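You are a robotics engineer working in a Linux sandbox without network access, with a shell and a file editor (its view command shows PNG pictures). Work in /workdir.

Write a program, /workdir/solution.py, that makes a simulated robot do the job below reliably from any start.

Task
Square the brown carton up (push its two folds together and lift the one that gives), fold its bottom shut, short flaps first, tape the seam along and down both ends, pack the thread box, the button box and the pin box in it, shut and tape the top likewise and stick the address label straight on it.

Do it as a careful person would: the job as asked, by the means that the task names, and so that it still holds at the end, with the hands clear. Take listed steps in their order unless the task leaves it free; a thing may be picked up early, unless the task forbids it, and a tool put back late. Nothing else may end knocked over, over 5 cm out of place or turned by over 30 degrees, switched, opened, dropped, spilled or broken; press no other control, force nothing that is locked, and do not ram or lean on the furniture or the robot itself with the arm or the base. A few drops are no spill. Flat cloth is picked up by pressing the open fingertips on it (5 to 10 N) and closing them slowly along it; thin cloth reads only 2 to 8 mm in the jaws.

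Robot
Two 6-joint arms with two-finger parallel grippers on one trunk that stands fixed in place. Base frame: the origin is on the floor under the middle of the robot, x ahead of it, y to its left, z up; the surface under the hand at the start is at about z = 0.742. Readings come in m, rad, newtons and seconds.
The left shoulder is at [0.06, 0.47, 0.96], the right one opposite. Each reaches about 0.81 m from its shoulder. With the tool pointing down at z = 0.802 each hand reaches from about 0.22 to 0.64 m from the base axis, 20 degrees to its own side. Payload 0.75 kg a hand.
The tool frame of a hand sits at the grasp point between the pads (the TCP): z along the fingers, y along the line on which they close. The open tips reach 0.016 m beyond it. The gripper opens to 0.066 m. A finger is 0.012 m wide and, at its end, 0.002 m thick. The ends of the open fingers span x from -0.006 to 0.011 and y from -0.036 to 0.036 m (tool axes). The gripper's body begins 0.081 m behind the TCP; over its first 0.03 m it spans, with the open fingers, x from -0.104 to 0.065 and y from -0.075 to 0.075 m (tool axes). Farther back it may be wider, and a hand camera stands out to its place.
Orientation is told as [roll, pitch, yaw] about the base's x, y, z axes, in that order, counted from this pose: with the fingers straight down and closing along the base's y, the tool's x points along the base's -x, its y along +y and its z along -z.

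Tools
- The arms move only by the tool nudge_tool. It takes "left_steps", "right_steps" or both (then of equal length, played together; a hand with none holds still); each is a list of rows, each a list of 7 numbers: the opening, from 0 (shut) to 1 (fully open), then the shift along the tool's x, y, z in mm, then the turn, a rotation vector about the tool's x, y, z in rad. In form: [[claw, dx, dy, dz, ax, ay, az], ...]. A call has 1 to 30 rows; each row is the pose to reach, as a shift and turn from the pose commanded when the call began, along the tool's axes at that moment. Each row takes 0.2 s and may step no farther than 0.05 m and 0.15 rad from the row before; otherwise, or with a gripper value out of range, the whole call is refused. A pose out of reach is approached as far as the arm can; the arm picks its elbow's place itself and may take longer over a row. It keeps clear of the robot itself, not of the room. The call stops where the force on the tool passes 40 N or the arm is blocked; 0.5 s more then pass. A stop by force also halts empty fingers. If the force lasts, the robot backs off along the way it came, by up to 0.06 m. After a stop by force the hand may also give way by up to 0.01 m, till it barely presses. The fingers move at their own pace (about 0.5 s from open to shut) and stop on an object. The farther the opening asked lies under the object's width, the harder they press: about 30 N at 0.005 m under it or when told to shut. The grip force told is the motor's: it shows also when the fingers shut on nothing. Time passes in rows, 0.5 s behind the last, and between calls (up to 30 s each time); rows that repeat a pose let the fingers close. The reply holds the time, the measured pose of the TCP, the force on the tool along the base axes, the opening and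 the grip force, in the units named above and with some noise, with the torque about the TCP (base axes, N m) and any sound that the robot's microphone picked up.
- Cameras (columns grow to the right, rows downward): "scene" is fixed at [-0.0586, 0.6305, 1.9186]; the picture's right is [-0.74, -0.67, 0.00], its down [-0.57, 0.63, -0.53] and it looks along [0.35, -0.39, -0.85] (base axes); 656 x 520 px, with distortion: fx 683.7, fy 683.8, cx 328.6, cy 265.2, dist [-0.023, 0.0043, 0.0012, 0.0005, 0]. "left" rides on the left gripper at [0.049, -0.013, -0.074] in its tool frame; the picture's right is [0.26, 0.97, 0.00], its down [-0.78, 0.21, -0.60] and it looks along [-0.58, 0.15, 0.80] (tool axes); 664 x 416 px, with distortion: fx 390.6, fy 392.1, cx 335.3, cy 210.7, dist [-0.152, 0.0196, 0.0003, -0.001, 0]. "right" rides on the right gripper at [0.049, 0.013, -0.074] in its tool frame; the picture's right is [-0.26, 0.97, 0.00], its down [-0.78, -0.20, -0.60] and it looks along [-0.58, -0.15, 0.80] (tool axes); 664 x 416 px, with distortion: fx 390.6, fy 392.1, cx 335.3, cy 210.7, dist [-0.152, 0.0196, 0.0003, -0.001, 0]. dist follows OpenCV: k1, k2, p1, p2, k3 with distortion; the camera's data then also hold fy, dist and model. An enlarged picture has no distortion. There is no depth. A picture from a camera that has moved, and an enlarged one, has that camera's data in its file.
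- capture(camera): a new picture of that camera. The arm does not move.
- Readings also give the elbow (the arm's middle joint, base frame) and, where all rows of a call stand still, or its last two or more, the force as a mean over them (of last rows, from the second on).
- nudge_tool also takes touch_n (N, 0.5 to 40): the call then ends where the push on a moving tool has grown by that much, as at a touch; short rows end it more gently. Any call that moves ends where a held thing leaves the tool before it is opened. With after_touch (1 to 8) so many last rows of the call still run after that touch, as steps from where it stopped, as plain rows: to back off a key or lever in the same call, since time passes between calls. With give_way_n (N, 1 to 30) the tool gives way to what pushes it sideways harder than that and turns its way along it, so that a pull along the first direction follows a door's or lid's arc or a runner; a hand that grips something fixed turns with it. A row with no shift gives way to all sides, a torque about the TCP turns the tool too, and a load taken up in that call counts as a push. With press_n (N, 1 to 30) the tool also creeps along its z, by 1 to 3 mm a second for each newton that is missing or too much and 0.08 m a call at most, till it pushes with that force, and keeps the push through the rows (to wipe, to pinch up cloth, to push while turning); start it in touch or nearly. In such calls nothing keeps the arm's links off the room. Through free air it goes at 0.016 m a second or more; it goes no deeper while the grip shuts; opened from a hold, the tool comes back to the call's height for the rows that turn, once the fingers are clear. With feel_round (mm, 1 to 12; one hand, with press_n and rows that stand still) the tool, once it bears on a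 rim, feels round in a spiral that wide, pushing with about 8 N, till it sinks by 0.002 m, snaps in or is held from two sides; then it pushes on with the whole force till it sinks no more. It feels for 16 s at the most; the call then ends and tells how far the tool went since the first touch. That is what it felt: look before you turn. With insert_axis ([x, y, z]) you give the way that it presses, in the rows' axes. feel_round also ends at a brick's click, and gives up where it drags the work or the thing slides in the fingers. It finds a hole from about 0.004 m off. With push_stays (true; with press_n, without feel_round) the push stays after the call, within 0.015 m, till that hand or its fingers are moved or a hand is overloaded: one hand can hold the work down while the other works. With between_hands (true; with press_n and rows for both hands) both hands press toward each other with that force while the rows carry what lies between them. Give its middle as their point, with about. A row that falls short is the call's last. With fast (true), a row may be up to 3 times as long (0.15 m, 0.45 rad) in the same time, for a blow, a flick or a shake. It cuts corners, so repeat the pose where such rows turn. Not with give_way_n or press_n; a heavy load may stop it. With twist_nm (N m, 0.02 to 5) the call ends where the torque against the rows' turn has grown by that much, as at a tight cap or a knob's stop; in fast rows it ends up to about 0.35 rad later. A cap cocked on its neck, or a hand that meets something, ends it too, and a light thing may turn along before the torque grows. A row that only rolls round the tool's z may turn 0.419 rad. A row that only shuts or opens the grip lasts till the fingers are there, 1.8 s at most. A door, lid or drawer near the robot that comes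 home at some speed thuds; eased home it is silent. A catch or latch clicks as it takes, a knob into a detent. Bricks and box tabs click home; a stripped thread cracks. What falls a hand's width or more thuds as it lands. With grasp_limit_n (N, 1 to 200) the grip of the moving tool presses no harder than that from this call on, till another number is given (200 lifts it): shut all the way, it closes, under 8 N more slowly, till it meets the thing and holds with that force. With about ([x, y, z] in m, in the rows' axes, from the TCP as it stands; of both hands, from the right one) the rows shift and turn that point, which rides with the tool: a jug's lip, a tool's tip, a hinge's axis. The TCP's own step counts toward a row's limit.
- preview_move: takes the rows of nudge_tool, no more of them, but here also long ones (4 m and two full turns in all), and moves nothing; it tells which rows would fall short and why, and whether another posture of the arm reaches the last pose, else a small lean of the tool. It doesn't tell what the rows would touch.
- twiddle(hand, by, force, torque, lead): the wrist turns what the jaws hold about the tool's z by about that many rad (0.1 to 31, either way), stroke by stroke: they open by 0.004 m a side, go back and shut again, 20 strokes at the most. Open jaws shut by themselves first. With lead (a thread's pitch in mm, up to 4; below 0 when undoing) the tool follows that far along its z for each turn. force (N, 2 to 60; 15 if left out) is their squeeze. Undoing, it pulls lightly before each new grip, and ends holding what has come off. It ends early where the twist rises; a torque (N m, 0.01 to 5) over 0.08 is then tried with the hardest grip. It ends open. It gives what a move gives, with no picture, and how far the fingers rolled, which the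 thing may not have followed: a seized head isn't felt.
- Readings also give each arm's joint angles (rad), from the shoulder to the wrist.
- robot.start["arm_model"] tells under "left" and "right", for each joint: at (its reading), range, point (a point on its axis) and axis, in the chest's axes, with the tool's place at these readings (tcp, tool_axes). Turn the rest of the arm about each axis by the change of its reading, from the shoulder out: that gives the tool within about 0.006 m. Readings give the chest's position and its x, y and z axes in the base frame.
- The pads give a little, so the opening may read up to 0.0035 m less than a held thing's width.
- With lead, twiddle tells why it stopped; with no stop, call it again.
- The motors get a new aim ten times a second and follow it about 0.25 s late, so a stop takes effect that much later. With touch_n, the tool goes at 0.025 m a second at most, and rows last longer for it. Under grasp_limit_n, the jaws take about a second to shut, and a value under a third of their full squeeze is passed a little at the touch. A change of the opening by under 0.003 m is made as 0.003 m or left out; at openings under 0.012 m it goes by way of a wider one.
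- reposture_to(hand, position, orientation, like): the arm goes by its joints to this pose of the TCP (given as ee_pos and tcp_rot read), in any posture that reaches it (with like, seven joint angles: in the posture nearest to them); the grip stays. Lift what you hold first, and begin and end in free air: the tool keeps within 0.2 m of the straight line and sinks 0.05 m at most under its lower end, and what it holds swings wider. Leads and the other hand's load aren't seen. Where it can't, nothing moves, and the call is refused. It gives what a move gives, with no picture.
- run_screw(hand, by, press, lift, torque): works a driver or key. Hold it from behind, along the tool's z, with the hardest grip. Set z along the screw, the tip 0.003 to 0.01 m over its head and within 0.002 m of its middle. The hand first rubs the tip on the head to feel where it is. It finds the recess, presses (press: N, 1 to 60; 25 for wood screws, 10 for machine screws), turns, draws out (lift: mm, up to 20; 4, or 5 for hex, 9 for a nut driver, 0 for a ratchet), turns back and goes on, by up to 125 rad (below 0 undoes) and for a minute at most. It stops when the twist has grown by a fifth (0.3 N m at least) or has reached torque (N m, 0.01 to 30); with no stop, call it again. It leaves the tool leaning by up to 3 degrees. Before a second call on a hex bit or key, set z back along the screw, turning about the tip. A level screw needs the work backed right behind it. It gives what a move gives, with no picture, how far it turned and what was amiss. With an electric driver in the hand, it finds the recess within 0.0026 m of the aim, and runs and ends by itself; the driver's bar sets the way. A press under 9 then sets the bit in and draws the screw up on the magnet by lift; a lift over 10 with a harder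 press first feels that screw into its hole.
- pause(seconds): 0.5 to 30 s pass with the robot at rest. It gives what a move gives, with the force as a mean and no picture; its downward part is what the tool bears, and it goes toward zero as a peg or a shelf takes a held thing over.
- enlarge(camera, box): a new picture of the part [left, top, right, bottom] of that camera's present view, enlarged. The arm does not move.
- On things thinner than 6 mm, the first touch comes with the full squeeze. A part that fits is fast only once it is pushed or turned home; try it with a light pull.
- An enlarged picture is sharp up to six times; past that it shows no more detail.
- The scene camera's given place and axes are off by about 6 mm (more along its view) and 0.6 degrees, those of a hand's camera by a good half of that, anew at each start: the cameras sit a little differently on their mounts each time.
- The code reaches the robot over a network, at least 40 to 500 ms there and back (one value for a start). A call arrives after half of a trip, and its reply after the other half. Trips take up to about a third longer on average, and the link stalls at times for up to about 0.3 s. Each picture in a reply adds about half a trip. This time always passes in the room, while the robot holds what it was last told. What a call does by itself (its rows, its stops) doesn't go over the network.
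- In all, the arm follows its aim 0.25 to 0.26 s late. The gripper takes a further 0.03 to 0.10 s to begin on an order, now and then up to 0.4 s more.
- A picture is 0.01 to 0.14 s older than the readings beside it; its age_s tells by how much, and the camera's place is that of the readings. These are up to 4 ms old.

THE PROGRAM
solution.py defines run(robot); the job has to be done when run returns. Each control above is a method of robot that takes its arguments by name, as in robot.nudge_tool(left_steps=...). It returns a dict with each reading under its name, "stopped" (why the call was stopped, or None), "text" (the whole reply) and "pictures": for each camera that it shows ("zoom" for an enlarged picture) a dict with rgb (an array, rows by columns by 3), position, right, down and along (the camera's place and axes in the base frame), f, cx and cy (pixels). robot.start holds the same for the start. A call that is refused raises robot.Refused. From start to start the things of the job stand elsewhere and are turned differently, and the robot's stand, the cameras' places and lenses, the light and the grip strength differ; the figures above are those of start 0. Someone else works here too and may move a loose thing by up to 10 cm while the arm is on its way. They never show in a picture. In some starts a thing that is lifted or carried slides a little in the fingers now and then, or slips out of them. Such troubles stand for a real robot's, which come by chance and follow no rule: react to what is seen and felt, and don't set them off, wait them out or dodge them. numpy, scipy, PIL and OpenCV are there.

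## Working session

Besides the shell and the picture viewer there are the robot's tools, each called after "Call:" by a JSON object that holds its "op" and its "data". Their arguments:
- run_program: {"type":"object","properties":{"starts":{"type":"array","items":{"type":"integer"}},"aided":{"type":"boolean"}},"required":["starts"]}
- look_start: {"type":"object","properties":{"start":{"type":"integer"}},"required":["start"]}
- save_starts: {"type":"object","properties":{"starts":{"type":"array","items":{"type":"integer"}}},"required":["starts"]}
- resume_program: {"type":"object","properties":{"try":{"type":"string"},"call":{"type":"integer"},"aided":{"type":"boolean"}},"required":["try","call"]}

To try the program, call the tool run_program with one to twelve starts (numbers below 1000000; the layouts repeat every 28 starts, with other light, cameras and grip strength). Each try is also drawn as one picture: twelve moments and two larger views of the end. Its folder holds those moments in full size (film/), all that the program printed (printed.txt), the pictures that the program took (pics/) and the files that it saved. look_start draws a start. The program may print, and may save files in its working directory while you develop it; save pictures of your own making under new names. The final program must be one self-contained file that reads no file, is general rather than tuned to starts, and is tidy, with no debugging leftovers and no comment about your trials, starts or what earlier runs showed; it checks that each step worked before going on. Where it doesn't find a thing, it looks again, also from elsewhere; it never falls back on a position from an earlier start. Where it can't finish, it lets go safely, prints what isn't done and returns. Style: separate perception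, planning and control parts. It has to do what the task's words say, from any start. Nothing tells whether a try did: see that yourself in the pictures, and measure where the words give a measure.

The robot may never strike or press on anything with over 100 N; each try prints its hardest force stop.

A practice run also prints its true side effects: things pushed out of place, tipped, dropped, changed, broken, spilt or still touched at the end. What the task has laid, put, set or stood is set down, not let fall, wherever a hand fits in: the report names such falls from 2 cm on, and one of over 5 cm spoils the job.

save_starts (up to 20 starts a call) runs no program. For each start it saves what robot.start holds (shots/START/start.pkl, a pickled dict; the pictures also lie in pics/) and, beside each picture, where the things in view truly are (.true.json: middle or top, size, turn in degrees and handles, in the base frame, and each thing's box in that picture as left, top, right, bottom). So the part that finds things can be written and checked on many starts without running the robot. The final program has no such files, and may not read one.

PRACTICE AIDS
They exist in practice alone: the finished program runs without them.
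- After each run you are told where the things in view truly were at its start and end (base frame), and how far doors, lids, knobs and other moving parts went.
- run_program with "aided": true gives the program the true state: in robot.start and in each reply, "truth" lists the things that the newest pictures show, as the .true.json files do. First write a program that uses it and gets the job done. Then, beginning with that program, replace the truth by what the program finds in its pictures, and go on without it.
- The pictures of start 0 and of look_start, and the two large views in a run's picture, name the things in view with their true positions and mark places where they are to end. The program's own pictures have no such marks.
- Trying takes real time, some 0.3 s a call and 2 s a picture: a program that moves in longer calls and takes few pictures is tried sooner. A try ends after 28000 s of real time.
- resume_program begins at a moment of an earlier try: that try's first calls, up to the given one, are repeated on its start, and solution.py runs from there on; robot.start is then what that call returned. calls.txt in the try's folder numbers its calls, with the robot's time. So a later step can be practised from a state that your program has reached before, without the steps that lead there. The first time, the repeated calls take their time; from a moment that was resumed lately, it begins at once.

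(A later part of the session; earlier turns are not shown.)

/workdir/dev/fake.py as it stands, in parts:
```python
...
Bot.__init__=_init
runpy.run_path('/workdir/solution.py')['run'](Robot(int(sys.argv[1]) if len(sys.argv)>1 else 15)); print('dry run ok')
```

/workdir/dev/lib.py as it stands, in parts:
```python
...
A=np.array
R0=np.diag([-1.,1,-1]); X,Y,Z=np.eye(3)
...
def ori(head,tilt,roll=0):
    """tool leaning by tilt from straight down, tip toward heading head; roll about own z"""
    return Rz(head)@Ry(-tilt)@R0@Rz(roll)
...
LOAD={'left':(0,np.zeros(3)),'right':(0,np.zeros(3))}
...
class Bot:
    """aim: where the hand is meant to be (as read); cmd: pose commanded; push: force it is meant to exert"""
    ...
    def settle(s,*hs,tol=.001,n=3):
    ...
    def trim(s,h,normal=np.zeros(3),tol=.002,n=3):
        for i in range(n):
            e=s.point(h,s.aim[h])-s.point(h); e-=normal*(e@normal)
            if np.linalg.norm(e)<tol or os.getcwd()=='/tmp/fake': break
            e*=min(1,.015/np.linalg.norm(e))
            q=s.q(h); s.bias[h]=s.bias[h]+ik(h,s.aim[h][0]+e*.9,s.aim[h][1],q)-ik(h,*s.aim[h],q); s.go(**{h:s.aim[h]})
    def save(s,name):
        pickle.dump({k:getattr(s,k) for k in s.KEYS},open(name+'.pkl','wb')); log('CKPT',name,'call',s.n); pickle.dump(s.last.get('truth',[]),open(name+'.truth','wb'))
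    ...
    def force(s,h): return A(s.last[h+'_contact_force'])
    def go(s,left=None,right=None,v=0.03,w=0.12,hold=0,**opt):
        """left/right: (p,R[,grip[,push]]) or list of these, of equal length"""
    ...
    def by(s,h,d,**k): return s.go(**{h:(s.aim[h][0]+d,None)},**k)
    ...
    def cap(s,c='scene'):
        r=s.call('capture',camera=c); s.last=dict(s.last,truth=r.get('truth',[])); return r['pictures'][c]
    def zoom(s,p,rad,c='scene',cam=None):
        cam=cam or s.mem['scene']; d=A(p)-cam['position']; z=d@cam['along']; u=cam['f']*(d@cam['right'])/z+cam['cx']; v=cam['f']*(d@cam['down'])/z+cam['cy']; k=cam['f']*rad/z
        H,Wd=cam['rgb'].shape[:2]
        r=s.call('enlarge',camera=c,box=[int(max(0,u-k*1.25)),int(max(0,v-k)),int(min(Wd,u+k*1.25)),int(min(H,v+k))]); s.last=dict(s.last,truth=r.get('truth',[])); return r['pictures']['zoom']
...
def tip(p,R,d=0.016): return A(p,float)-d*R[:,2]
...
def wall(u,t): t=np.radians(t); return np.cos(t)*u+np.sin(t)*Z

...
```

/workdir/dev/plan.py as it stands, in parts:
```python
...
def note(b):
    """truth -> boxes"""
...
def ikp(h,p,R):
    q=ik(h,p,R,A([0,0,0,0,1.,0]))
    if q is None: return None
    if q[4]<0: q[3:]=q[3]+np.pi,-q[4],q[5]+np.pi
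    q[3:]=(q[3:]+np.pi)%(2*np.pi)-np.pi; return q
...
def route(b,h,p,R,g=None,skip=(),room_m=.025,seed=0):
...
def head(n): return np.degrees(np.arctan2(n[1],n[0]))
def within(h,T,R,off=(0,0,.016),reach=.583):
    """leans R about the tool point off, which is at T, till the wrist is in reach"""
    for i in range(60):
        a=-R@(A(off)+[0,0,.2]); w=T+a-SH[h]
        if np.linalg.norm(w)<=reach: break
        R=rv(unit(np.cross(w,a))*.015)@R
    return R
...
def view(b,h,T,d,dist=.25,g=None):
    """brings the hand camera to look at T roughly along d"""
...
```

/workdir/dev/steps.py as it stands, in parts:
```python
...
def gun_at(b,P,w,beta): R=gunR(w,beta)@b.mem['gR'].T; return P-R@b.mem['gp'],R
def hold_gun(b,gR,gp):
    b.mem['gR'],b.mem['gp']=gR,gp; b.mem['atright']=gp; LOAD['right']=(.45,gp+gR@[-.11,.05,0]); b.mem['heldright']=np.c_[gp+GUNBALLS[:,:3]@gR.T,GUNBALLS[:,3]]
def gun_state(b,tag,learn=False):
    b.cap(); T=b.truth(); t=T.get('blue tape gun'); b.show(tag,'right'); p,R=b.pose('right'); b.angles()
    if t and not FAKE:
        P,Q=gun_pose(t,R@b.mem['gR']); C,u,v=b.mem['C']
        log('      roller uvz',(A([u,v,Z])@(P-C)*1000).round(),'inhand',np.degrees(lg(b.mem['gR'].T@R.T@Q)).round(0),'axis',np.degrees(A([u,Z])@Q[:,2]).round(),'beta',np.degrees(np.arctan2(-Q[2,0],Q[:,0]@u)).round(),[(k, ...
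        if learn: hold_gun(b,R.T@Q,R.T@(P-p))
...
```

Call:
{"op": "resume_program", "data": {"try": "040_start15", "call": 190, "aided": true}}

```text
start 15: the program ran to its end; ended at 277 s after 32 calls; force stops 0; side effects: pc carton back bottom is still touched; pc carton front bottom is still touched; pc gun is still touched; pc gun does not stay where it was left; picture: runs/043_start15/film.png
truly, at the start (base frame, m): brown carton middle [0.463, 0.07, 0.744], turned -90.0 degrees; thread box middle [0.415, 0.301, 0.757], turned -29.0 degrees; brown carton inside top [0.421, 0.07, 0.815], turned -90.0 degrees; button box middle [0.637, 0.262, 0.756], turned -46.0 degrees; pin box middle [0.379, 0.451, 0.753], turned -121.0 degrees; address label middle [0.354, -0.325, 0.815], turned -98.0 degrees; brown carton back bottom flap middle [0.378, -0.07, 0.753], turned to 0.0 degrees (shut 90.0, open 0.0); brown carton left bottom flap middle [0.383, 0.1, 0.75], turned to 0.0 degrees (shut 90.0, open 0.0); brown carton front bottom flap middle [0.379, 0.07, 0.744], turned to 0.0 degrees (shut 90.0, open 0.0); brown carton back wall middle [0.462, -0.07, 0.753], turned to 178.0 degrees (shut 90.0, open 0.0); brown carton left wall middle [0.463, 0.1, 0.75], turned to 2.0 degrees (shut 90.0, open 0.0); brown carton left top flap middle [0.543, 0.099, 0.75], turned to 0.0 degrees (shut 90.0, open 0.0); brown carton back top flap middle [0.546, -0.071, 0.753], turned to 0.0 degrees (shut 90.0, open 0.0); brown carton front top flap middle [0.547, 0.069, 0.744], turned to 0.0 degrees (shut 90.0, open 0.0); label feeder middle [0.386, -0.329, 0.777], turned -98.0 degrees
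truly, at the end (base frame, m): brown carton middle [0.384, -0.081, 0.861], turned -33.0 degrees; thread box middle [0.413, 0.309, 0.757], turned -27.0 degrees; brown carton inside top [0.423, -0.02, 0.903], turned -33.0 degrees; button box middle [0.637, 0.262, 0.756], turned -46.0 degrees; pin box middle [0.379, 0.451, 0.753], turned -121.0 degrees; address label middle [0.354, -0.325, 0.815], turned -98.0 degrees; brown carton left bottom flap middle [0.368, 0.015, 0.905], turned to 90.0 degrees (shut 90.0, open 0.0); brown carton front bottom flap middle [0.404, -0.051, 0.909], turned to 90.3 degrees (shut 90.0, open 0.0); brown carton back bottom flap middle [0.444, 0.009, 0.909], turned to 90.3 degrees (shut 90.0, open 0.0); brown carton left wall middle [0.338, 0.034, 0.861], turned to 89.1 degrees (shut 90.0, open 0.0); blue tape gun middle [0.639, -0.256, 0.966], turned -4.0 degrees; brown carton back wall middle [0.464, 0.039, 0.861], turned to 90.9 degrees (shut 90.0, open 0.0); brown carton right bottom flap middle [0.48, -0.056, 0.905], turned to 90.0 degrees (shut 90.0, open 0.0); brown carton left top flap middle [0.338, 0.034, 0.781], turned to 0.0 degrees (shut 90.0, open 0.0); brown carton right wall middle [0.51, -0.076, 0.861], turned to 89.1 degrees (shut 90.0, open 0.0); brown carton front top flap middle [0.385, -0.08, 0.777], turned to 1.6 degrees (shut 90.0, open 0.0)
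truly, parts that move: brown carton back bottom flap turns from 90 (shut) to 0 (open) degrees: 0 at the start, 0 to 90.3 on the way, 90.3 at the end; brown carton left bottom flap turns from 90 (shut) to 0 (open) degrees: 0 at the start, 0 to 90 on the way, 90 at the end; brown carton front bottom flap turns from 90 (shut) to 0 (open) degrees: 0 at the start, 0 to 90.3 on the way, 90.3 at the end; brown carton back wall turns from 90 (shut) to 0 (open) degrees: 178 at the start, 90.8 to 178 on the way, 90.9 at the end; brown carton left wall turns from 90 (shut) to 0 (open) degrees: 2 at the start, 2 to 89.2 on the way, 89.1 at the end; brown carton left top flap turns from 90 (shut) to 0 (open) degrees: 0 at the start, 0 to 0 on the way, 0 at the end; brown carton back top flap turns from 90 (shut) to 0 (open) degrees: 0 at the start, 0 to 1.8 on the way, 1.2 at the end; brown carton front top flap turns from 90 (shut) to 0 (open) degrees: 0 at the start, 0 to 1.6 on the way, 1.6 at the end
```

```bash
cd /workdir; dev/L 200 | sed 's/Kbf=90 //; s/lbf=90 lw=89//; s/rbf=90//; s/rw=89//; s/.tf=[0-9] //g'; dev/V 3 .7 'zoom|right' 6
```

```text
/workdir/runs/043_start15
[193] low r p[ 0.5526 -0.096   1.0194] e[ 1  0 -4] r[0 0 0] F[16 11 -1] g22 | 
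       fbf=88   ([0.385, -0.08, 0.861], -33.0, 90)
      roller uvz [120.   1. -84.] inhand [ 0. -0. -0.] axis [-0. -0.] beta 88.0 []
[195] 5 r p[ 0.5452 -0.0894  1.0337] e[ -3   4 -10] r[-1  0  2] F[ 6 -1 -9] g22 | 
       fbf=88   ([0.385, -0.08, 0.861], -33.0, 90)
      roller uvz [115.   2. -71.] inhand [3. 0. 1.] axis [-1.  0.] beta 87.0 []
   ! 196 ['heard: rip']
[197] 7 r p[ 0.5417 -0.0856  1.062 ] e[-7  8 -1] r[0 0 2] F[-10 -14 -10] g22 | 
       fbf=88   ([0.385, -0.08, 0.861], -33.0, 90)
      roller uvz [115.   2. -43.] inhand [-0.  0.  3.] axis [2. 0.] beta 85.0 []
   ! 198 ['heard: rip']
[199] 9 r p[ 0.5367 -0.0813  1.0839] e[-12  12   1] r[0 0 3] F[-12 -15 -12] g22 | 
       fbf=88   ([0.384, -0.08, 0.861], -33.0, 90)
      roller uvz [115.   8. -22.] inhand [2. 0. 5.] axis [ 1. -1.] beta 83.0 []
   ! 200 ['heard: rip']
[201] 9 r p[ 0.5348 -0.0809  1.1003] e[-13  13  -1] r[0 0 3] F[-12 -16 -13] g22 | 
       fbf=88    ([0.383, -0.079, 0.862], -33.0, 90)
      roller uvz [114.   3.  -5.] inhand [-0.  0.  5.] axis [ 4. -0.] beta 83.0 []
[203] corner r p[ 0.5204 -0.0709  1.1225] e[-13  13  -2] r[1 1 1] F[ -1  -2 -10] g22 | 
       fbf=89  ([0.385, -0.08, 0.861], -33.0, 90)
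      roller uvz [84.  4. 17.] inhand [2. 0. 1.] axis [-1.  0.] beta 87.0 []
   ! 205 ['heard: rip']
[206] in r p[ 0.5092 -0.068   1.1202] e[0 0 1] r[ 0  0 -1] F[13 11 11] g22 | 
       fbf=90    ([0.385, -0.08, 0.861], -33.0, 90)
      roller uvz [87.  1. 15.] inhand [-1. -0.  0.] axis [ 0. -0.] beta 82.0 []
   ! 208 ['heard: rip, rip']
[209] .02 r p[ 0.4578 -0.0354  1.1193] e[ 5 -3  0] r[-1 -1  0] F[12 11 11] g22 | 
       fbf=90    ([0.384, -0.081, 0.861], -33.0, 90)
      roller uvz [37. -0. 14.] inhand [ 0.  0. -0.] axis [-0. -0.] beta 79.0 []
[212] lift r p[ 0.4525 -0.0316  1.1331] e[-1  0 -2] r[0 0 0] F[-11 -12 -12] g22 | 
       fbf=90    ([0.384, -0.081, 0.861], -33.0, 90)
      roller uvz [28. -0. 27.] inhand [-0.  0. -0.] axis [0. 0.] beta 80.0 []
[215] lift r p[ 0.452  -0.0328  1.156 ] e[-1 -1  1] r[0 0 0] F[-13 -14 -14] g22 | 
       fbf=90    ([0.384, -0.081, 0.861], -33.0, 90)
      roller uvz [28. -1. 50.] inhand [ 2. -0. -0.] axis [-2. -0.] beta 80.0 []
[217] lift r p[ 0.4093 -0.0042  1.1645] e[-1  0 -4] r[ 0  0 -1] F[ 5  6 -2] g22 | 
       fbf=90    ([0.384, -0.081, 0.861], -33.0, 90)
      roller uvz [29. -2. 66.] inhand [ 0. -0. -0.] axis [-1.  0.] beta 65.0 []
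[219] lift r p[0.3686 0.0205 1.1792] e[-2 -1  0] r[ 0  0 -1] F[ -5 -18 -14] g22 | 
       fbf=90    ([0.384, -0.081, 0.861], -33.0, 90)
      roller uvz [ 27.  -3. 101.] inhand [ 1. -0. -1.] axis [-2. -1.] beta 51.0 []
```

View /workdir/view/a.png

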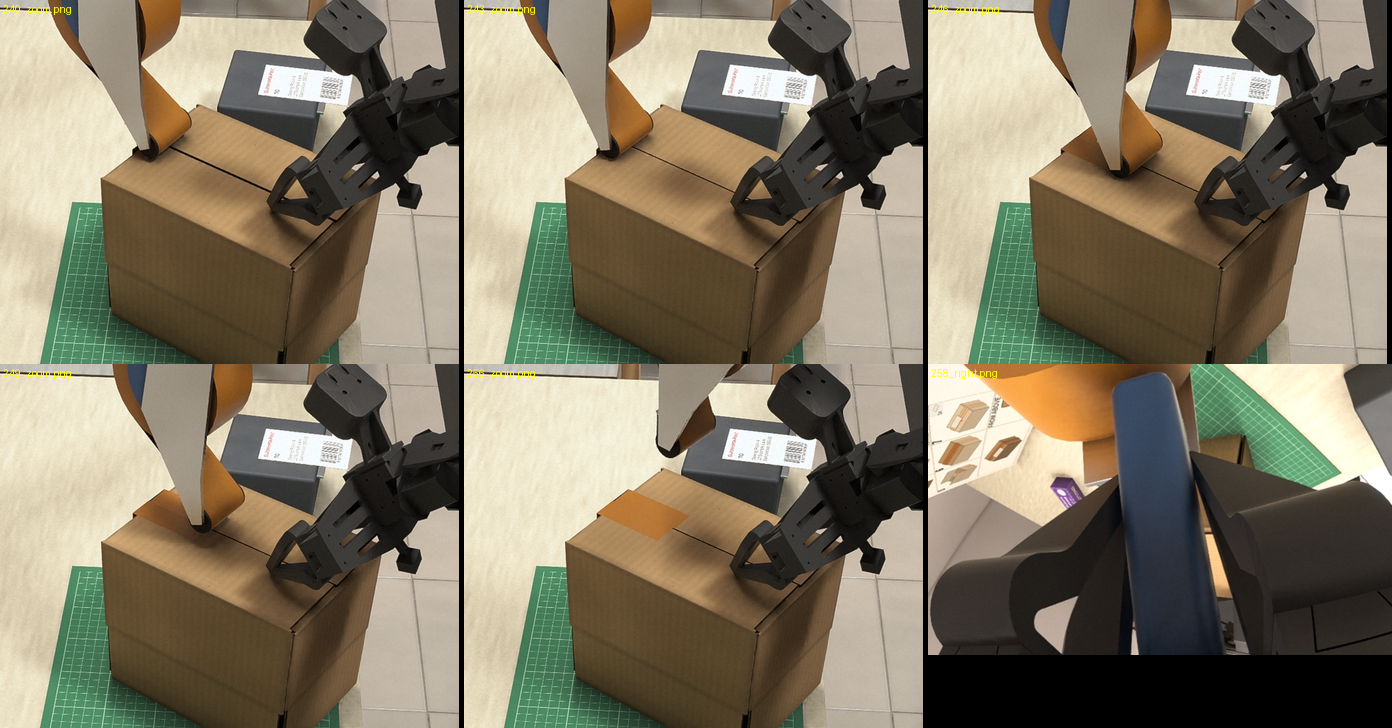

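```bash
cd /workdir; ls runs/043_start15/film; python3 -c "
from PIL import Image
im=Image.open('runs/043_start15/film.png'); print(im.size); w,h=im.size; im.crop((0,int(h*.55),w,h)).save('view/a.png')"
```

```text
00_242s.png
01_242s.png
02_247s.png
03_250s.png
04_252s.png
05_254s.png
06_258s.png
07_261s.png
08_263s.png
09_265s.png
10_270s.png
11_277s.png
(1280, 1000)
```

View /workdir/view/a.png

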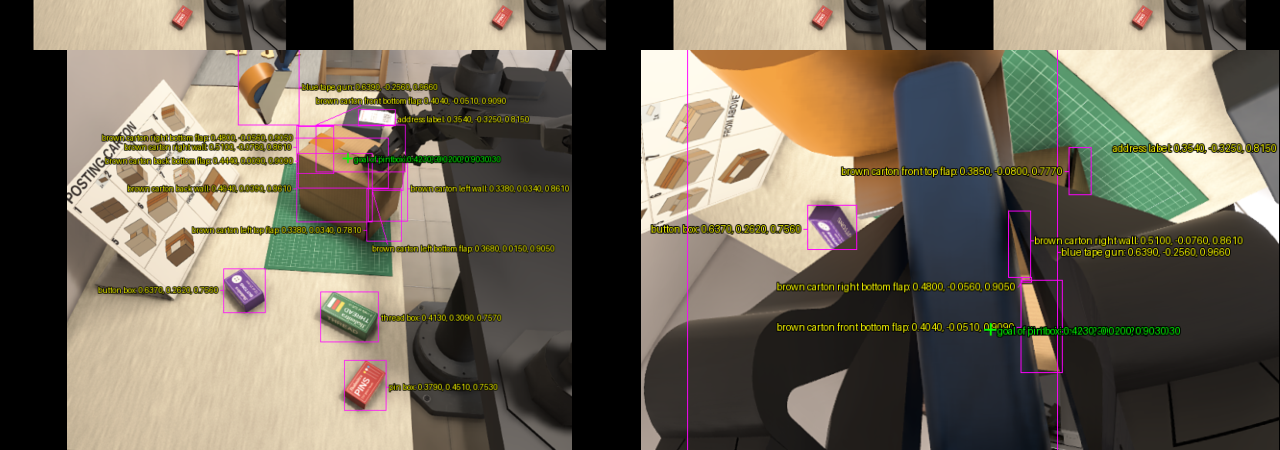

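```bash
cd /workdir
cat > solution.py <<'E'
import sys; sys.path.insert(0,'/workdir/dev')
from steps import *
def run(robot):
    b=Bot(robot,'/workdir/runs/040_start15/near.pkl'); C,u,v=b.mem['C']; w=head(v); hold_gun(b,b.mem['gR'],b.mem['gp'])
    def at(s,z,be,F=(0,0)): return (*gun_at(b,C+s*u+z*Z,w,be),0,F[0]*u+F[1]*Z)
    def look(): b.zoom(C-.03*u,.17)
    def G(tag,L,pic=0,n=None,**k):
        b.go(right=L,v=.006,w=.05,**k)
        if n is not None: b.trim('right',n)
        gun_state(b,tag); b.save(tag)
        if pic: look()
    b.go(left=(None,None,1,-16*Z))
    G('wall',[at(.118,-.05,88),at(.116,-.05,88,(-7,0)),at(.116,-.002,88,(-7,0))],hold=2)
    G('in',[at(.113,.009,88,(-4,0)),at(.105,.019,86,(-2,0)),at(.097,.016,84,(-1,-4)),at(.09,.014,82,(0,-12))])
    G('top',[at(.02,.014,80,(0,-12))])
    b.go(left=(None,None,1,0*Z)); b.by('left',.06*Z)
    R=ori(head(-v),40,-90); P=tip(C+.055*v+.02*u+.003*Z,R)
    route(b,'left',P+.05*Z,R,0); b.settle('left'); b.go(left=[(P+.02*Z,R,0,0*Z),(P,R,0,-5*Z),(P,R,0,-16*Z)],v=.01)
    G('far',[at(-.09,.014,70,(0,-12))])
    G('turn',[at(-.09,.014,30,(0,-6))]); b.cap('left')
    G('round',[at(-.102,.014,30,(0,-6)),at(-.112,.009,30,(0,-4)),at(-.116,-.002,30,(3,-1)),at(-.116,-.01,30,(7,0))])
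    G('down',[at(-.116,-.05,30,(7,0))])
    for be in (45,60,75):
        G(f'cut{be}',[at(-.116-max(0,be-48)*.0004,-.05,be,(4,0))])
    G('away',[at(-.15,-.05,70)]); G('up',[at(-.16,.06,50)])
    b.go(left=(None,None,0,0*Z)); b.by('left',.06*Z); route(b,'left',A([.35,.4,1.0]),R0); route(b,'right',*gun_at(b,A([.55,-.3,.95]),w,50)); look()
    view(b,'left',C+.1*u-.03*Z,-u-1.2*Z-.6*v,.2,1.)
E
python3 dev/fake.py 15 2>&1 | tail -3
```

```text
    if q1 is None or (q1<LO).any() or (q1>HI).any(): raise RuntimeError(f'{h} goal unreachable {p} {q1}')
                                                     ^^^^^^^^^^^^^^^^^^^^^^^^^^^^^^^^^^^^^^^^^^^^^^^^^^^^
RuntimeError: left goal unreachable [0.4768 0.0239 0.9743] None
```

```bash
cd /workdir; sed -i "s/R=ori(head(-v),40,-90); P=tip(C+.055\*v+.02\*u+.003\*Z,R)/R=within('left',C+.055*v+.05*Z,ori(head(-v),40,-90)); P=tip(C+.055*v+.003*Z,R)/" solution.py; python3 dev/fake.py 15 2>&1 | tail -3
```

```text
    if q2 is None or (q2<LO).any() or (q2>HI).any(): raise RuntimeError(f'{h} unreachable row {i}/{len(path[h])} {p} {q2}')
                                                     ^^^^^^^^^^^^^^^^^^^^^^^^^^^^^^^^^^^^^^^^^^^^^^^^^^^^^^^^^^^^^^^^^^^^^^
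RuntimeError: right unreachable row 13/20 [0.2302 0.1129 1.1132] None
```

```bash
cd /tmp/fake; cat > /tmp/r.py <<'E'
import sys; sys.path.insert(0,'/workdir/dev')
from steps import *
m=pickle.load(open('/workdir/runs/040_start15/near.pkl','rb'))['mem']; print(m['gR'],m['gp'])
class B: mem=m
for cx,cy,yaw in ((.424,-.021,-33),(.42,-.06,-33),(.42,-.06,-20),(.42,-.08,-45),(.44,-.04,-10)):
  print(cx,cy,yaw); C=A([cx,cy,.909]); u=Rz(yaw)[:,0]
  for s,z in ((.116,-.05),(.1,.02),(0,.014),(-.1,.014),(-.116,-.05)):
    o=''
    for be in range(0,111,5):
        p,R=gun_at(B,C+s*u+z*Z,yaw+90,be); q=ikp('right',p,R)
        o+='.' if q is None or np.linalg.norm(p-.2*R[:,2]-SH['right'])>.59 else 'j' if min((q-LO).min(),(HI-q).min())<.05 else 's' if q[4]<.25 else '#'
    print('  %6.3f %6.3f'%(s,z),o)
E
python3 /tmp/r.py
```

```text
[[ 0.592   0.0489  0.8045]
 [ 0.0302 -0.9988  0.0385]
 [ 0.8054  0.0016 -0.5927]] [0.1172 0.0407 0.1522]
0.424 -0.021 -33
   0.116 -0.050 #####################..
   0.100  0.020 ##################.....
   0.000  0.014 #######################
  -0.100  0.014 .......################
  -0.116 -0.050 ......#################
0.42 -0.06 -33
   0.116 -0.050 ######################.
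   0.100  0.020 ####################...
   0.000  0.014 #######################
  -0.100  0.014 #######################
  -0.116 -0.050 j######################
0.42 -0.06 -20
   0.116 -0.050 ###################....
   0.100  0.020 #################......
   0.000  0.014 #####################..
  -0.100  0.014 #######################
  -0.116 -0.050 #######################
0.42 -0.08 -45
   0.116 -0.050 #######################
   0.100  0.020 #######################
   0.000  0.014 #######################
  -0.100  0.014 ..........#############
  -0.116 -0.050 ........###############
0.44 -0.04 -10
   0.116 -0.050 ################.......
   0.100  0.020 ###############........
   0.000  0.014 ##################.....
  -0.100  0.014 #######################
  -0.116 -0.050 #######################
```

```bash
cd /workdir; sed -i "s/at(-.16,.06,50)/at(-.135,.03,75)/" solution.py; python3 dev/fake.py 15 2>&1 | tail -3
```

```text
    Q=np.atleast_2d(Q); S=SH[side]; Ra=_rot(2,Q[:,0]); E=S+.3058*(Ra@_rot(1,Q[:,1]+.196))[:,:,2]; F=Ra@_rot(1,Q[:,1]+Q[:,2]); W=E+.3*F[:,:,2]
                                              ~^^^^^
IndexError: index 0 is out of bounds for axis 1 with size 0
```

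```bash
cd /workdir; cat >> dev/steps.py <<'E'
def put_gun(b):
    P,R=b.mem['gunhome']; route(b,'right',P+.15*Z,R); b.mem['atright']=np.zeros(3); b.go(right=(P+.11*Z,R),v=.01); b.go(right=(P,R),v=.005); LOAD['right']=(0,np.zeros(3)); b.mem.pop('atright'); b.mem.pop('heldright')
    b.go(right=(P,R,.6),hold=3); b.go(right=(P+.08*Z,R)); b.cap(); note(b)
E
python3 - <<'E'
s=open('/workdir/solution.py').read()
s=s.replace("route(b,'right',*gun_at(b,A([.55,-.3,.95]),w,50)); look()","put_gun(b); look(); b.save('put')").replace("view(b,'left',C+.1*u-.03*Z,-u-1.2*Z-.6*v,.2,1.)","view(b,'right',C+.1*u-.03*Z,-u-.8*Z,.2,1.)")
open('/workdir/solution.py','w').write(s)
E
python3 dev/fake.py 15 2>&1 | tail -3
```

```text
dry run ok
```

Call:
{"op": "resume_program", "data": {"try": "040_start15", "call": 190, "aided": true}}

```text
start 15: the program ran to its end; ended at 334 s after 47 calls; force stops 0; side effects: pc carton left is still touched; picture: runs/044_start15/film.png
truly, at the start (base frame, m): brown carton middle [0.463, 0.07, 0.744], turned -90.0 degrees; thread box middle [0.415, 0.301, 0.757], turned -29.0 degrees; brown carton inside top [0.421, 0.07, 0.815], turned -90.0 degrees; button box middle [0.637, 0.262, 0.756], turned -46.0 degrees; pin box middle [0.379, 0.451, 0.753], turned -121.0 degrees; address label middle [0.354, -0.325, 0.815], turned -98.0 degrees; brown carton back bottom flap middle [0.378, -0.07, 0.753], turned to 0.0 degrees (shut 90.0, open 0.0); brown carton left bottom flap middle [0.383, 0.1, 0.75], turned to 0.0 degrees (shut 90.0, open 0.0); brown carton front bottom flap middle [0.379, 0.07, 0.744], turned to 0.0 degrees (shut 90.0, open 0.0); brown carton back wall middle [0.462, -0.07, 0.753], turned to 178.0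 degrees (shut 90.0, open 0.0); brown carton left wall middle [0.463, 0.1, 0.75], turned to 2.0 degrees (shut 90.0, open 0.0); brown carton left top flap middle [0.543, 0.099, 0.75], turned to 0.0 degrees (shut 90.0, open 0.0); brown carton back top flap middle [0.546, -0.071, 0.753], turned to 0.0 degrees (shut 90.0, open 0.0); brown carton front top flap middle [0.547, 0.069, 0.744], turned to 0.0 degrees (shut 90.0, open 0.0); label feeder middle [0.386, -0.329, 0.777], turned -98.0 degrees
truly, at the end (base frame, m): brown carton middle [0.275, 0.091, 0.858], turned 3.0 degrees; thread box middle [0.413, 0.309, 0.757], turned -27.0 degrees; brown carton inside top [0.261, 0.163, 0.898], turned 3.0 degrees; button box middle [0.637, 0.262, 0.756], turned -46.0 degrees; pin box middle [0.379, 0.451, 0.753], turned -121.0 degrees; address label middle [0.354, -0.325, 0.815], turned -98.0 degrees; brown carton back wall middle [0.274, 0.235, 0.857], turned to 92.7 degrees (shut 90.0, open 0.0); brown carton back bottom flap middle [0.265, 0.199, 0.905], turned to 89.8 degrees (shut 90.0, open 0.0); brown carton right bottom flap middle [0.328, 0.168, 0.916], turned to 89.7 degrees (shut 90.0, open 0.0); brown carton right wall middle [0.373, 0.168, 0.882], turned to 87.3 degrees (shut 90.0, open 0.0); brown carton back top flap middle [0.294, 0.234, 0.776], turned to 1.1 degrees (shut 90.0, open 0.0); brown carton front bottom flap middle [0.262, 0.127, 0.905], turned to 89.0 degrees (shut 90.0, open 0.0); brown carton right top flap middle [0.392, 0.168, 0.804], turned to -0.0 degrees (shut 90.0, open 0.0); brown carton left bottom flap middle [0.2, 0.159, 0.885], turned to 89.7 degrees (shut 90.0, open 0.0); label feeder middle [0.386, -0.329, 0.777], turned -98.0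 degrees; carton leaflet middle [0.849, 0.067, 0.873], turned -98.0 degrees
truly, parts that move: brown carton back bottom flap turns from 90 (shut) to 0 (open) degrees: 0 at the start, 0 to 90.3 on the way, 89.8 at the end; brown carton left bottom flap turns from 90 (shut) to 0 (open) degrees: 0 at the start, 0 to 90 on the way, 89.7 at the end; brown carton front bottom flap turns from 90 (shut) to 0 (open) degrees: 0 at the start, 0 to 89.1 on the way, 89 at the end; brown carton back wall turns from 90 (shut) to 0 (open) degrees: 178 at the start, 90.8 to 178 on the way, 92.7 at the end; brown carton left wall turns from 90 (shut) to 0 (open) degrees: 2 at the start, 2 to 89.2 on the way, 87.3 at the end; brown carton left top flap turns from 90 (shut) to 0 (open) degrees: 0 at the start, 0 to 0 on the way, 0 at the end; brown carton back top flap turns from 90 (shut) to 0 (open) degrees: 0 at the start, 0 to 1.8 on the way, 1.1 at the end; brown carton front top flap turns from 90 (shut) to 0 (open) degrees: 0 at the start, 0 to 0 on the way, 0 at the end
```

```bash
cd /workdir; dev/L 200 | sed 's/Kbf=90 //; s/lbf=90 lw=89//; s/rbf=90//; s/rw=89//; s/.tf=[0-9] //g'; dev/V 3 .8 'zoom|right|left' 3
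```

```text
/workdir/runs/044_start15
   ! 192 ['heard: rip']
[193] wall r p[ 0.5412 -0.0856  1.1006] e[-7  8 -1] r[0 0 2] F[-13 -15 -13] g22 | 
       fbf=88    ([0.384, -0.08, 0.861], -33.0, 90)
      roller uvz [117.   3.  -4.] inhand [2. 0. 3.] axis [ 0. -0.] beta 85.0 []
CKPT wall call 193
   ! 194 ['heard: rip']
[195] in r p[ 0.52   -0.0795  1.1038] e[ 11 -11 -15] r[-2  0  0] F[17 10  4] g22 | 
       fbf=89   ([0.385, -0.08, 0.861], -33.0, 90)
      roller uvz [114. -10.  -1.] inhand [1. 0. 2.] axis [-1.  2.] beta 79.0 []
CKPT in call 195
   ! 196 ['heard: rip']
[197] top r p[ 0.4859 -0.0616  1.0985] e[ 41 -35 -21] r[-6 -3  0] F[26 12  2] g23 | 
       fbf=89  ([0.381, -0.08, 0.862], -33.0, 90)
      roller uvz [112. -17.  -2.] inhand [1. 0. 6.] axis [-1.  3.] beta 68.0 []
CKPT top call 197
   ! 198 ['heard: snap']
[206] far r p[0.3456 0.0409 1.1037] e[ 22 -11 -13] r[-4 -1 -1] F[ -1 -18  -9] g22 | 
       fbf=89 lbf=90 lw=87  rw=87 ([0.264, 0.03, 0.865], -22.0, 88)
      roller uvz [-59.  -5.   3.] inhand [-0.  0. -0.] axis [-1.  2.] beta 67.0 []
CKPT far call 206
[208] turn r p[0.2385 0.1117 1.0447] e[12 -4 -5] r[ 0  0 -2] F[  4 -21  -7] g22 | 
       fbf=89 lbf=90 lw=87  rw=87 ([0.273, 0.057, 0.859], -6.0, 90)
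      roller uvz [-77.   0.  12.] inhand [1. 0. 0.] axis [-2. -1.] beta 30.0 []
CKPT turn call 208
[211] round r p[0.2377 0.1203 1.0316] e[33 -9  6] r[-1 -3 -3] F[ 1  9 -6] g22 | 
       fbf=89 lbf=90 lw=87  rw=87 
      roller uvz [-77.   3.   7.] inhand [ 0.  0. -0.] axis [-3. -1.] beta 27.0 []
CKPT round call 211
[213] down r p[0.2478 0.1193 1.0067] e[ 43 -10  21] r[-3 -5 -3] F[ 2 -1  6] g22 | 
       fbf=89 lbf=90 lw=87  rw=87 
      roller uvz [-59.   8.  -6.] inhand [ 2. -0.  2.] axis [-4. -2.] beta 22.0 []
CKPT down call 213
[215] cut45 r p[0.2726 0.0982 1.0335] e[ 36 -11  13] r[-2 -4 -2] F[ 4 21  3] g22 | 
       fbf=89 lbf=90 lw=87  rw=87 
      roller uvz [-59.  11. -19.] inhand [3. 0. 3.] axis [-3. -3.] beta 37.0 []
CKPT cut45 call 215
[217] cut60 r p[0.3071 0.074  1.0519] e[ 37 -13   8] r[-2 -4 -2] F[ 7 20  2] g22 | 
       fbf=89 lbf=90 lw=87  rw=87 
      roller uvz [-59.  12. -32.] inhand [3. 0. 4.] axis [-4. -3.] beta 52.0 []
CKPT cut60 call 217
[219] cut75 r p[0.3431 0.0475 1.0585] e[ 36 -15   4] r[-2 -3 -2] F[ 9 17  1] g22 | 
       fbf=89 lbf=90 lw=87  rw=87 
      roller uvz [-65.  10. -44.] inhand [3. 1. 4.] axis [-5. -2.] beta 67.0 []
CKPT cut75 call 219
[221] away r p[0.3245 0.0659 1.0645] e[ 51 -19  12] r[-2 -5 -3] F[ 9 -5  0] g23 | 
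       fbf=89 lbf=90 lw=87  rw=87 
      roller uvz [-72.  18. -32.] inhand [3. 1. 4.] axis [-5. -3.] beta 61.0 []
CKPT away call 221
[223] up r p[0.3001 0.067  1.1344] e[0 0 0] r[-1  0  0] F[ -6 -19 -13] g22 | 
       fbf=89 lbf=90  rw=87 
      roller uvz [-142.   -3.   27.] inhand [-1. -0. -2.] axis [1. 1.] beta 77.0 []
CKPT up call 223
   ! 228 ['heard: thud', 'stopped in row 22 (right hand): the held thing left the tool; the commanded pose is now the measured one']
CKPT put call 235
```

View /workdir/view/a.png

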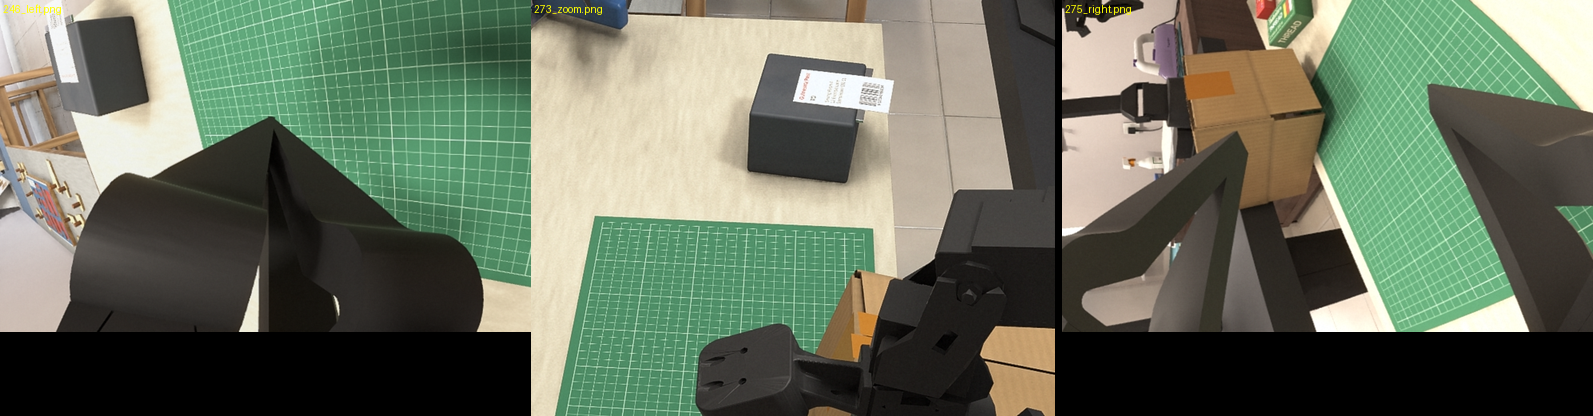

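```bash
cd /workdir; tail -12 runs/043_start15/calls.txt | cut -c1-200; grep -l snap runs/04*/*.txt; dev/T right 223 229 gun | cut -c1-200; python3 - <<'E'
import pickle
f=open('/workdir/runs/044_start15/trace.pkl','rb')
while True:
    try: n,k,c,r=pickle.load(f)
    except EOFError: break
    if n==198: print(r['text']); print([k for k in r])
E
```

```text
211 262.9 s nudge_tool
212 262.9 s capture
213 263.0 s enlarge
214 264.5 s nudge_tool
215 264.5 s capture
216 267.0 s nudge_tool
217 267.1 s capture
218 269.5 s nudge_tool
219 269.6 s capture
220 269.7 s enlarge
221 276.6 s nudge_tool
222 276.7 s capture
runs/042_start15/log.txt
runs/044_start15/log.txt
224 0 296.0 [0.3001, 0.0671, 1.1343] [-0.367, -0.586, 1.239] [-4.9, -12.6, -10.3] 0.0216 33.5 [([0.319, 0.048, 1.085], -37.0, 89)] 
225 0 297.0 [0.3001, 0.0672, 1.1343] [-0.367, -0.586, 1.239] [-3.6, -11.6, -9.8] 0.0216 32.7 [([0.319, 0.048, 1.085], -37.0, 89)] 
226 0 302.7 [0.3004, 0.0674, 1.134] [-0.367, -0.586, 1.239] [-3.5, -8.5, -7.3] 0.0216 32.9 [([0.319, 0.048, 1.085], -37.0, 89)] 
227 22 308.9 [0.4614, 0.0147, 1.253] [1.042, -0.398, -0.656] [15.4, 22.7, 10.4] 0.0216 32.8 [([0.456, 0.059, 1.213], 85.0, 89)] 
228 22 314.4 [0.72, -0.5617, 1.1691] [0.981, -0.277, -1.897] [-14.1, -0.8, -7.0] 0.0 26.0 [([0.761, -0.589, 0.769], -23.0, 0)] stopped in row 22 (right hand): the held thing left the tool; the command
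229 17 318.4 [0.6701, -0.5031, 1.0349] [0.459, -0.014, -1.48] [-6.0, 0.3, -0.9] 0.0 26.1 [([0.761, -0.589, 0.769], -23.0, 0)] 
time_s: 254.3
left_ee_pos: [0.3812, 0.0049, 0.9316]
left_tcp_rot: [-0.014, -0.799, -0.567]
left_contact_force: [-1.5, 2.7, -2.3]
left_wrist_torque: [-0.01, 0.08, 0.03]
left_grip_width: 0.0658
left_finger_force: 0.1
left_joint angles: [1.089, 0.398, 0.0, 1.667, -0.829, 0.487, 1.147]
left_elbow: [0.1391, 0.3181, 1.2131]
right_ee_pos: [0.4447, -0.0243, 1.096]
right_tcp_rot: [-0.234, -0.572, 1.164]
right_contact_force: [15.5, 18.1, 3.3]
right_wrist_torque: [-0.04, 0.33, -0.02]
right_grip_width: 0.0218
right_finger_force: 32.6
right_joint angles: [0.885, 0.429, 0.0, 0.969, -0.087, 1.136, -0.197]
right_elbow: [0.1729, -0.3309, 1.2081]
left joints allow a turn about the tool's z of: [4.189, -1.92]
chest position: [-0.0001, -0.0001, 0.9601]
chest axes: [[1.0, 0.0, -0.0001], [0.0, 1.0, 0.0], [0.0001, 0.0, 1.0]]
heard: snap
stops so far: 3
['stopped', 'text', 'time_s', 'left_ee_pos', 'left_tcp_rot', 'left_contact_force', 'left_wrist_torque', 'left_grip_width', 'left_finger_force', 'left_joint angles', 'left_elbow', 'right_ee_pos', 'right_tcp_rot', 'right_contact_force', 'right_wrist_torque', 'right_grip_width', 'right_finger_force', 'right_joint angles', 'right_elbow', "left joints allow a turn about the tool's z of", 'chest position', 'chest axes', 'heard', 'stops so far', 'truth']
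```

```bash
cd /workdir
cat > solution.py <<'E'
import sys; sys.path.insert(0,'/workdir/dev')
from steps import *
def run(robot):
    b=Bot(robot,'/workdir/runs/044_start15/wall.pkl'); C,u,v=b.mem['C']; w=head(v); hold_gun(b,b.mem['gR'],b.mem['gp'])
    def at(s,z,be,F=(0,0)): return (*gun_at(b,C+s*u+z*Z,w,be),0,F[0]*u+F[1]*Z)
    def look(): b.zoom(C-.03*u,.17)
    def G(tag,L,pic=0,n=None,**k):
        b.go(right=L,v=.006,w=.05,**k)
        if n is not None: b.trim('right',n)
        gun_state(b,tag); b.save(tag)
        if pic: look()
    G('corner',[at(.115,.008,88,(-4,0)),at(.112,.022,86,(-1,0))])
    G('in',[at(.088,.022,84)])
    G('press',[at(.085,.014,82,(0,-12))])
    G('top',[at(.02,.014,80,(0,-12))])
    b.go(left=(None,None,1,0*Z)); b.by('left',.06*Z)
    R=within('left',C+.055*v+.05*Z,ori(head(-v),40,-90)); P=tip(C+.055*v+.003*Z,R)
    route(b,'left',P+.05*Z,R,0); b.settle('left'); b.go(left=[(P+.02*Z,R,0,0*Z),(P,R,0,-5*Z),(P,R,0,-16*Z)],v=.01)
    G('far',[at(-.09,.014,70,(0,-12))])
    G('turn',[at(-.09,.016,35,(0,-2))]); b.cap('left')
    G('round',[at(-.1,.018,35),at(-.122,.014,35),at(-.122,-.012,35)],n=0*Z)
    G('down',[at(-.116,-.012,35,(7,0)),at(-.116,-.05,35,(7,0))])
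    for be in (45,60,75):
        G(f'cut{be}',[at(-.116-max(0,be-48)*.0004,-.05,be,(4,0))])
    G('away',[at(-.15,-.05,70)]); G('up',[at(-.135,.03,75)])
    b.go(left=(None,None,0,0*Z)); b.by('left',.06*Z); route(b,'left',A([.35,.4,1.0]),R0); G('back',[at(-.1,.05,70),at(.1,.05,60)],1)
E
sed -i 's/^        if .left_ee_pos. in r: s.last=r/&\n        if name!="nudge_tool" and r.get("heard"): log("   ! heard in",name,r["heard"])/' dev/lib.py
python3 dev/fake.py 15 2>&1 | tail -3
```

```text
dry run ok
```

Call:
{"op": "resume_program", "data": {"try": "044_start15", "call": 193, "aided": true}}

```text
start 15: the program ran to its end; ended at 312 s after 41 calls; force stops 0; side effects: pc gun is still touched; picture: runs/045_start15/film.png
truly, at the start (base frame, m): brown carton middle [0.463, 0.07, 0.744], turned -90.0 degrees; thread box middle [0.415, 0.301, 0.757], turned -29.0 degrees; brown carton inside top [0.421, 0.07, 0.815], turned -90.0 degrees; button box middle [0.637, 0.262, 0.756], turned -46.0 degrees; pin box middle [0.379, 0.451, 0.753], turned -121.0 degrees; address label middle [0.354, -0.325, 0.815], turned -98.0 degrees; brown carton back bottom flap middle [0.378, -0.07, 0.753], turned to 0.0 degrees (shut 90.0, open 0.0); brown carton left bottom flap middle [0.383, 0.1, 0.75], turned to 0.0 degrees (shut 90.0, open 0.0); brown carton front bottom flap middle [0.379, 0.07, 0.744], turned to 0.0 degrees (shut 90.0, open 0.0); brown carton back wall middle [0.462, -0.07, 0.753], turned to 178.0 degrees (shut 90.0, open 0.0); brown carton left wall middle [0.463, 0.1, 0.75], turned to 2.0 degrees (shut 90.0, open 0.0); brown carton left top flap middle [0.543, 0.099, 0.75], turned to 0.0 degrees (shut 90.0, open 0.0); brown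 carton back top flap middle [0.546, -0.071, 0.753], turned to 0.0 degrees (shut 90.0, open 0.0); brown carton front top flap middle [0.547, 0.069, 0.744], turned to 0.0 degrees (shut 90.0, open 0.0); label feeder middle [0.386, -0.329, 0.777], turned -98.0 degrees
truly, at the end (base frame, m): brown carton middle [0.384, -0.081, 0.861], turned -33.0 degrees; thread box middle [0.413, 0.309, 0.757], turned -27.0 degrees; brown carton inside top [0.423, -0.021, 0.903], turned -33.0 degrees; button box middle [0.637, 0.262, 0.756], turned -46.0 degrees; pin box middle [0.379, 0.451, 0.753], turned -121.0 degrees; address label middle [0.354, -0.325, 0.815], turned -98.0 degrees; blue tape gun middle [0.485, -0.058, 1.101], turned -34.0 degrees; brown carton back bottom flap middle [0.444, 0.008, 0.909], turned to 90.3 degrees (shut 90.0, open 0.0); brown carton front bottom flap middle [0.403, -0.051, 0.909], turned to 90.3 degrees (shut 90.0, open 0.0); brown carton right bottom flap middle [0.479, -0.057, 0.905], turned to 90.0 degrees (shut 90.0, open 0.0); brown carton left bottom flap middle [0.368, 0.014, 0.905], turned to 90.0 degrees (shut 90.0, open 0.0); brown carton back wall middle [0.463, 0.038, 0.861], turned to 90.9 degrees (shut 90.0, open 0.0); brown carton right wall middle [0.509, -0.077, 0.861], turned to 89.1 degrees (shut 90.0, open 0.0); brown carton left wall middle [0.338, 0.034, 0.861], turned to 89.1 degrees (shut 90.0, open 0.0); brown carton right top flap middle [0.509, -0.077, 0.781], turned to -0.0 degrees (shut 90.0, open 0.0); brown carton back top flap middle [0.463, 0.038, 0.777], turned to 0.6 degrees (shut 90.0, open 0.0)
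truly, parts that move: brown carton back bottom flap turns from 90 (shut) to 0 (open) degrees: 0 at the start, 0 to 90.3 on the way, 90.3 at the end; brown carton left bottom flap turns from 90 (shut) to 0 (open) degrees: 0 at the start, 0 to 90 on the way, 90 at the end; brown carton front bottom flap turns from 90 (shut) to 0 (open) degrees: 0 at the start, 0 to 90.3 on the way, 90.3 at the end; brown carton back wall turns from 90 (shut) to 0 (open) degrees: 178 at the start, 90.8 to 178 on the way, 90.9 at the end; brown carton left wall turns from 90 (shut) to 0 (open) degrees: 2 at the start, 2 to 89.2 on the way, 89.1 at the end; brown carton left top flap turns from 90 (shut) to 0 (open) degrees: 0 at the start, 0 to 0 on the way, 0 at the end; brown carton back top flap turns from 90 (shut) to 0 (open) degrees: 0 at the start, 0 to 1.8 on the way, 0.6 at the end; brown carton front top flap turns from 90 (shut) to 0 (open) degrees: 0 at the start, 0 to 0 on the way, 0 at the end
```

```bash
cd /workdir; dev/L 200 | sed 's/Kbf=90 //; s/lbf=90 lw=89//; s/rbf=90//; s/rw=89//; s/.tf=[0-9] //g'; dev/V 2 1 'zoom|right|left' 3
```

```text
/workdir/runs/045_start15
[195] corner r p[ 0.535  -0.0826  1.1228] e[-4  5 -3] r[0 1 0] F[ 1  1 -5] g22 | 
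       fbf=88   ([0.385, -0.08, 0.861], -33.0, 90)
      roller uvz [105.   3.  18.] inhand [2. 0. 1.] axis [-2. -0.] beta 86.0 []
CKPT corner call 195
[197] in r p[ 0.5157 -0.0704  1.121 ] e[ 2  1 -6] r[0 1 0] F[22 17  7] g22 | 
       fbf=89  ([0.385, -0.08, 0.861], -33.0, 90)
      roller uvz [89.  3. 15.] inhand [3. 0. 1.] axis [-3. -0.] beta 84.0 []
CKPT in call 197
   ! 198 ['heard: rip']
[199] press r p[ 0.5074 -0.0673  1.1195] e[ 2 -2  0] r[0 0 0] F[8 6 5] g22 | 
       fbf=90  ([0.385, -0.08, 0.861], -33.0, 90)
      roller uvz [88.  0. 14.] inhand [-0.  0.  0.] axis [-0. -0.] beta 82.0 []
CKPT press call 199
   ! 200 ['heard: rip, rip']
[201] top r p[ 0.4496 -0.0308  1.1189] e[ 5 -4  0] r[-1 -1  0] F[12 12 10] g22 | 
       fbf=90  ([0.385, -0.08, 0.861], -33.0, 90)
      roller uvz [31. -1. 14.] inhand [1. 0. 1.] axis [-1. -0.] beta 78.0 []
CKPT top call 201
   ! 209 ['heard: rip, rip, rip']
[210] far r p[0.3296 0.0499 1.1143] e[ 6 -2 -2] r[-1 -1  0] F[ -2 -14  -1] g22 | 
       fbf=90  ([0.384, -0.082, 0.861], -33.0, 90)
      roller uvz [-84.   1.  14.] inhand [ 1.  0. -0.] axis [-1. -0.] beta 69.0 []
CKPT far call 210
   ! 211 ['heard: rip']
[212] turn r p[0.2334 0.1082 1.0632] e[-3 -1 -1] r[ 1  0 -1] F[  0 -21  -9] g22 | 
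       fbf=90  ([0.384, -0.082, 0.861], -33.0, 90)
      roller uvz [-98.  -3.  14.] inhand [ 0. -0. -2.] axis [-1. -1.] beta 37.0 []
CKPT turn call 212
[215] round r p[0.2079 0.1273 1.0362] e[-1  1  0] r[ 1 -1 -1] F[-1 20 -2] g22 | 
       fbf=90  ([0.384, -0.082, 0.861], -33.0, 90)
      roller uvz [-128.    1.  -12.] inhand [ 1. -0. -1.] axis [-2. -2.] beta 36.0 []
CKPT round call 215
[217] down r p[0.227  0.1204 0.9968] e[13 -3 -1] r[ 1 -1 -2] F[-5 16 -3] g22 | 
       fbf=90  ([0.384, -0.082, 0.861], -33.0, 90)
      roller uvz [-117.    5.  -59.] inhand [ 1. -0. -5.] axis [-2. -2.] beta 39.0 []
CKPT down call 217
   ! 218 ['heard: snap']
[219] cut45 r p[0.2493 0.1068 1.0156] e[13 -2 -5] r[ 0 -2 -2] F[-1 26 -4] g22 | 
       fbf=90  ([0.384, -0.082, 0.861], -33.0, 90)
      roller uvz [-117.    4.  -60.] inhand [ 1.  0. -5.] axis [-2. -1.] beta 49.0 []
CKPT cut45 call 219
[221] cut60 r p[0.2797 0.0871 1.0425] e[ 9  0 -1] r[-1 -2 -1] F[ 0 17 -2] g22 | 
       fbf=90  ([0.384, -0.082, 0.861], -33.0, 90)
      roller uvz [-126.    4.  -54.] inhand [-1.  0. -5.] axis [-1. -0.] beta 63.0 []
CKPT cut60 call 221
[223] cut75 r p[0.3117 0.0635 1.0592] e[4 1 5] r[ 0 -1 -1] F[ 2 18  2] g22 | 
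       fbf=90  ([0.384, -0.082, 0.861], -33.0, 90)
      roller uvz [-140.    6.  -45.] inhand [ 1. -0. -5.] axis [-2. -1.] beta 79.0 []
CKPT cut75 call 223
[225] away r p[0.2744 0.0845 1.0526] e[1 0 0] r[ 0 -1 -1] F[ -3 -17  -8] g22 | 
       fbf=90  ([0.384, -0.082, 0.861], -33.0, 90)
      roller uvz [-164.   -0.  -51.] inhand [-0. -0. -4.] axis [-1.  0.] beta 73.0 []
CKPT away call 225
[227] up r p[0.2994 0.0679 1.1291] e[-1  1 -5] r[-1 -1  0] F[ -4 -12 -12] g22 | 
       fbf=90  ([0.384, -0.082, 0.861], -33.0, 90)
      roller uvz [-150.   -0.   25.] inhand [ 0.  0. -4.] axis [-1.  0.] beta 78.0 []
CKPT up call 227
[233] back r p[ 0.4565 -0.0327  1.1394] e[ 1  1 -4] r[ 0  0 -1] F[ 9 14  1] g22 | 
       fbf=90   ([0.384, -0.081, 0.861], -33.0, 90)
      roller uvz [91.  1. 43.] inhand [ 0.  0. -3.] axis [-1.  0.] beta 63.0 []
CKPT back call 233
```

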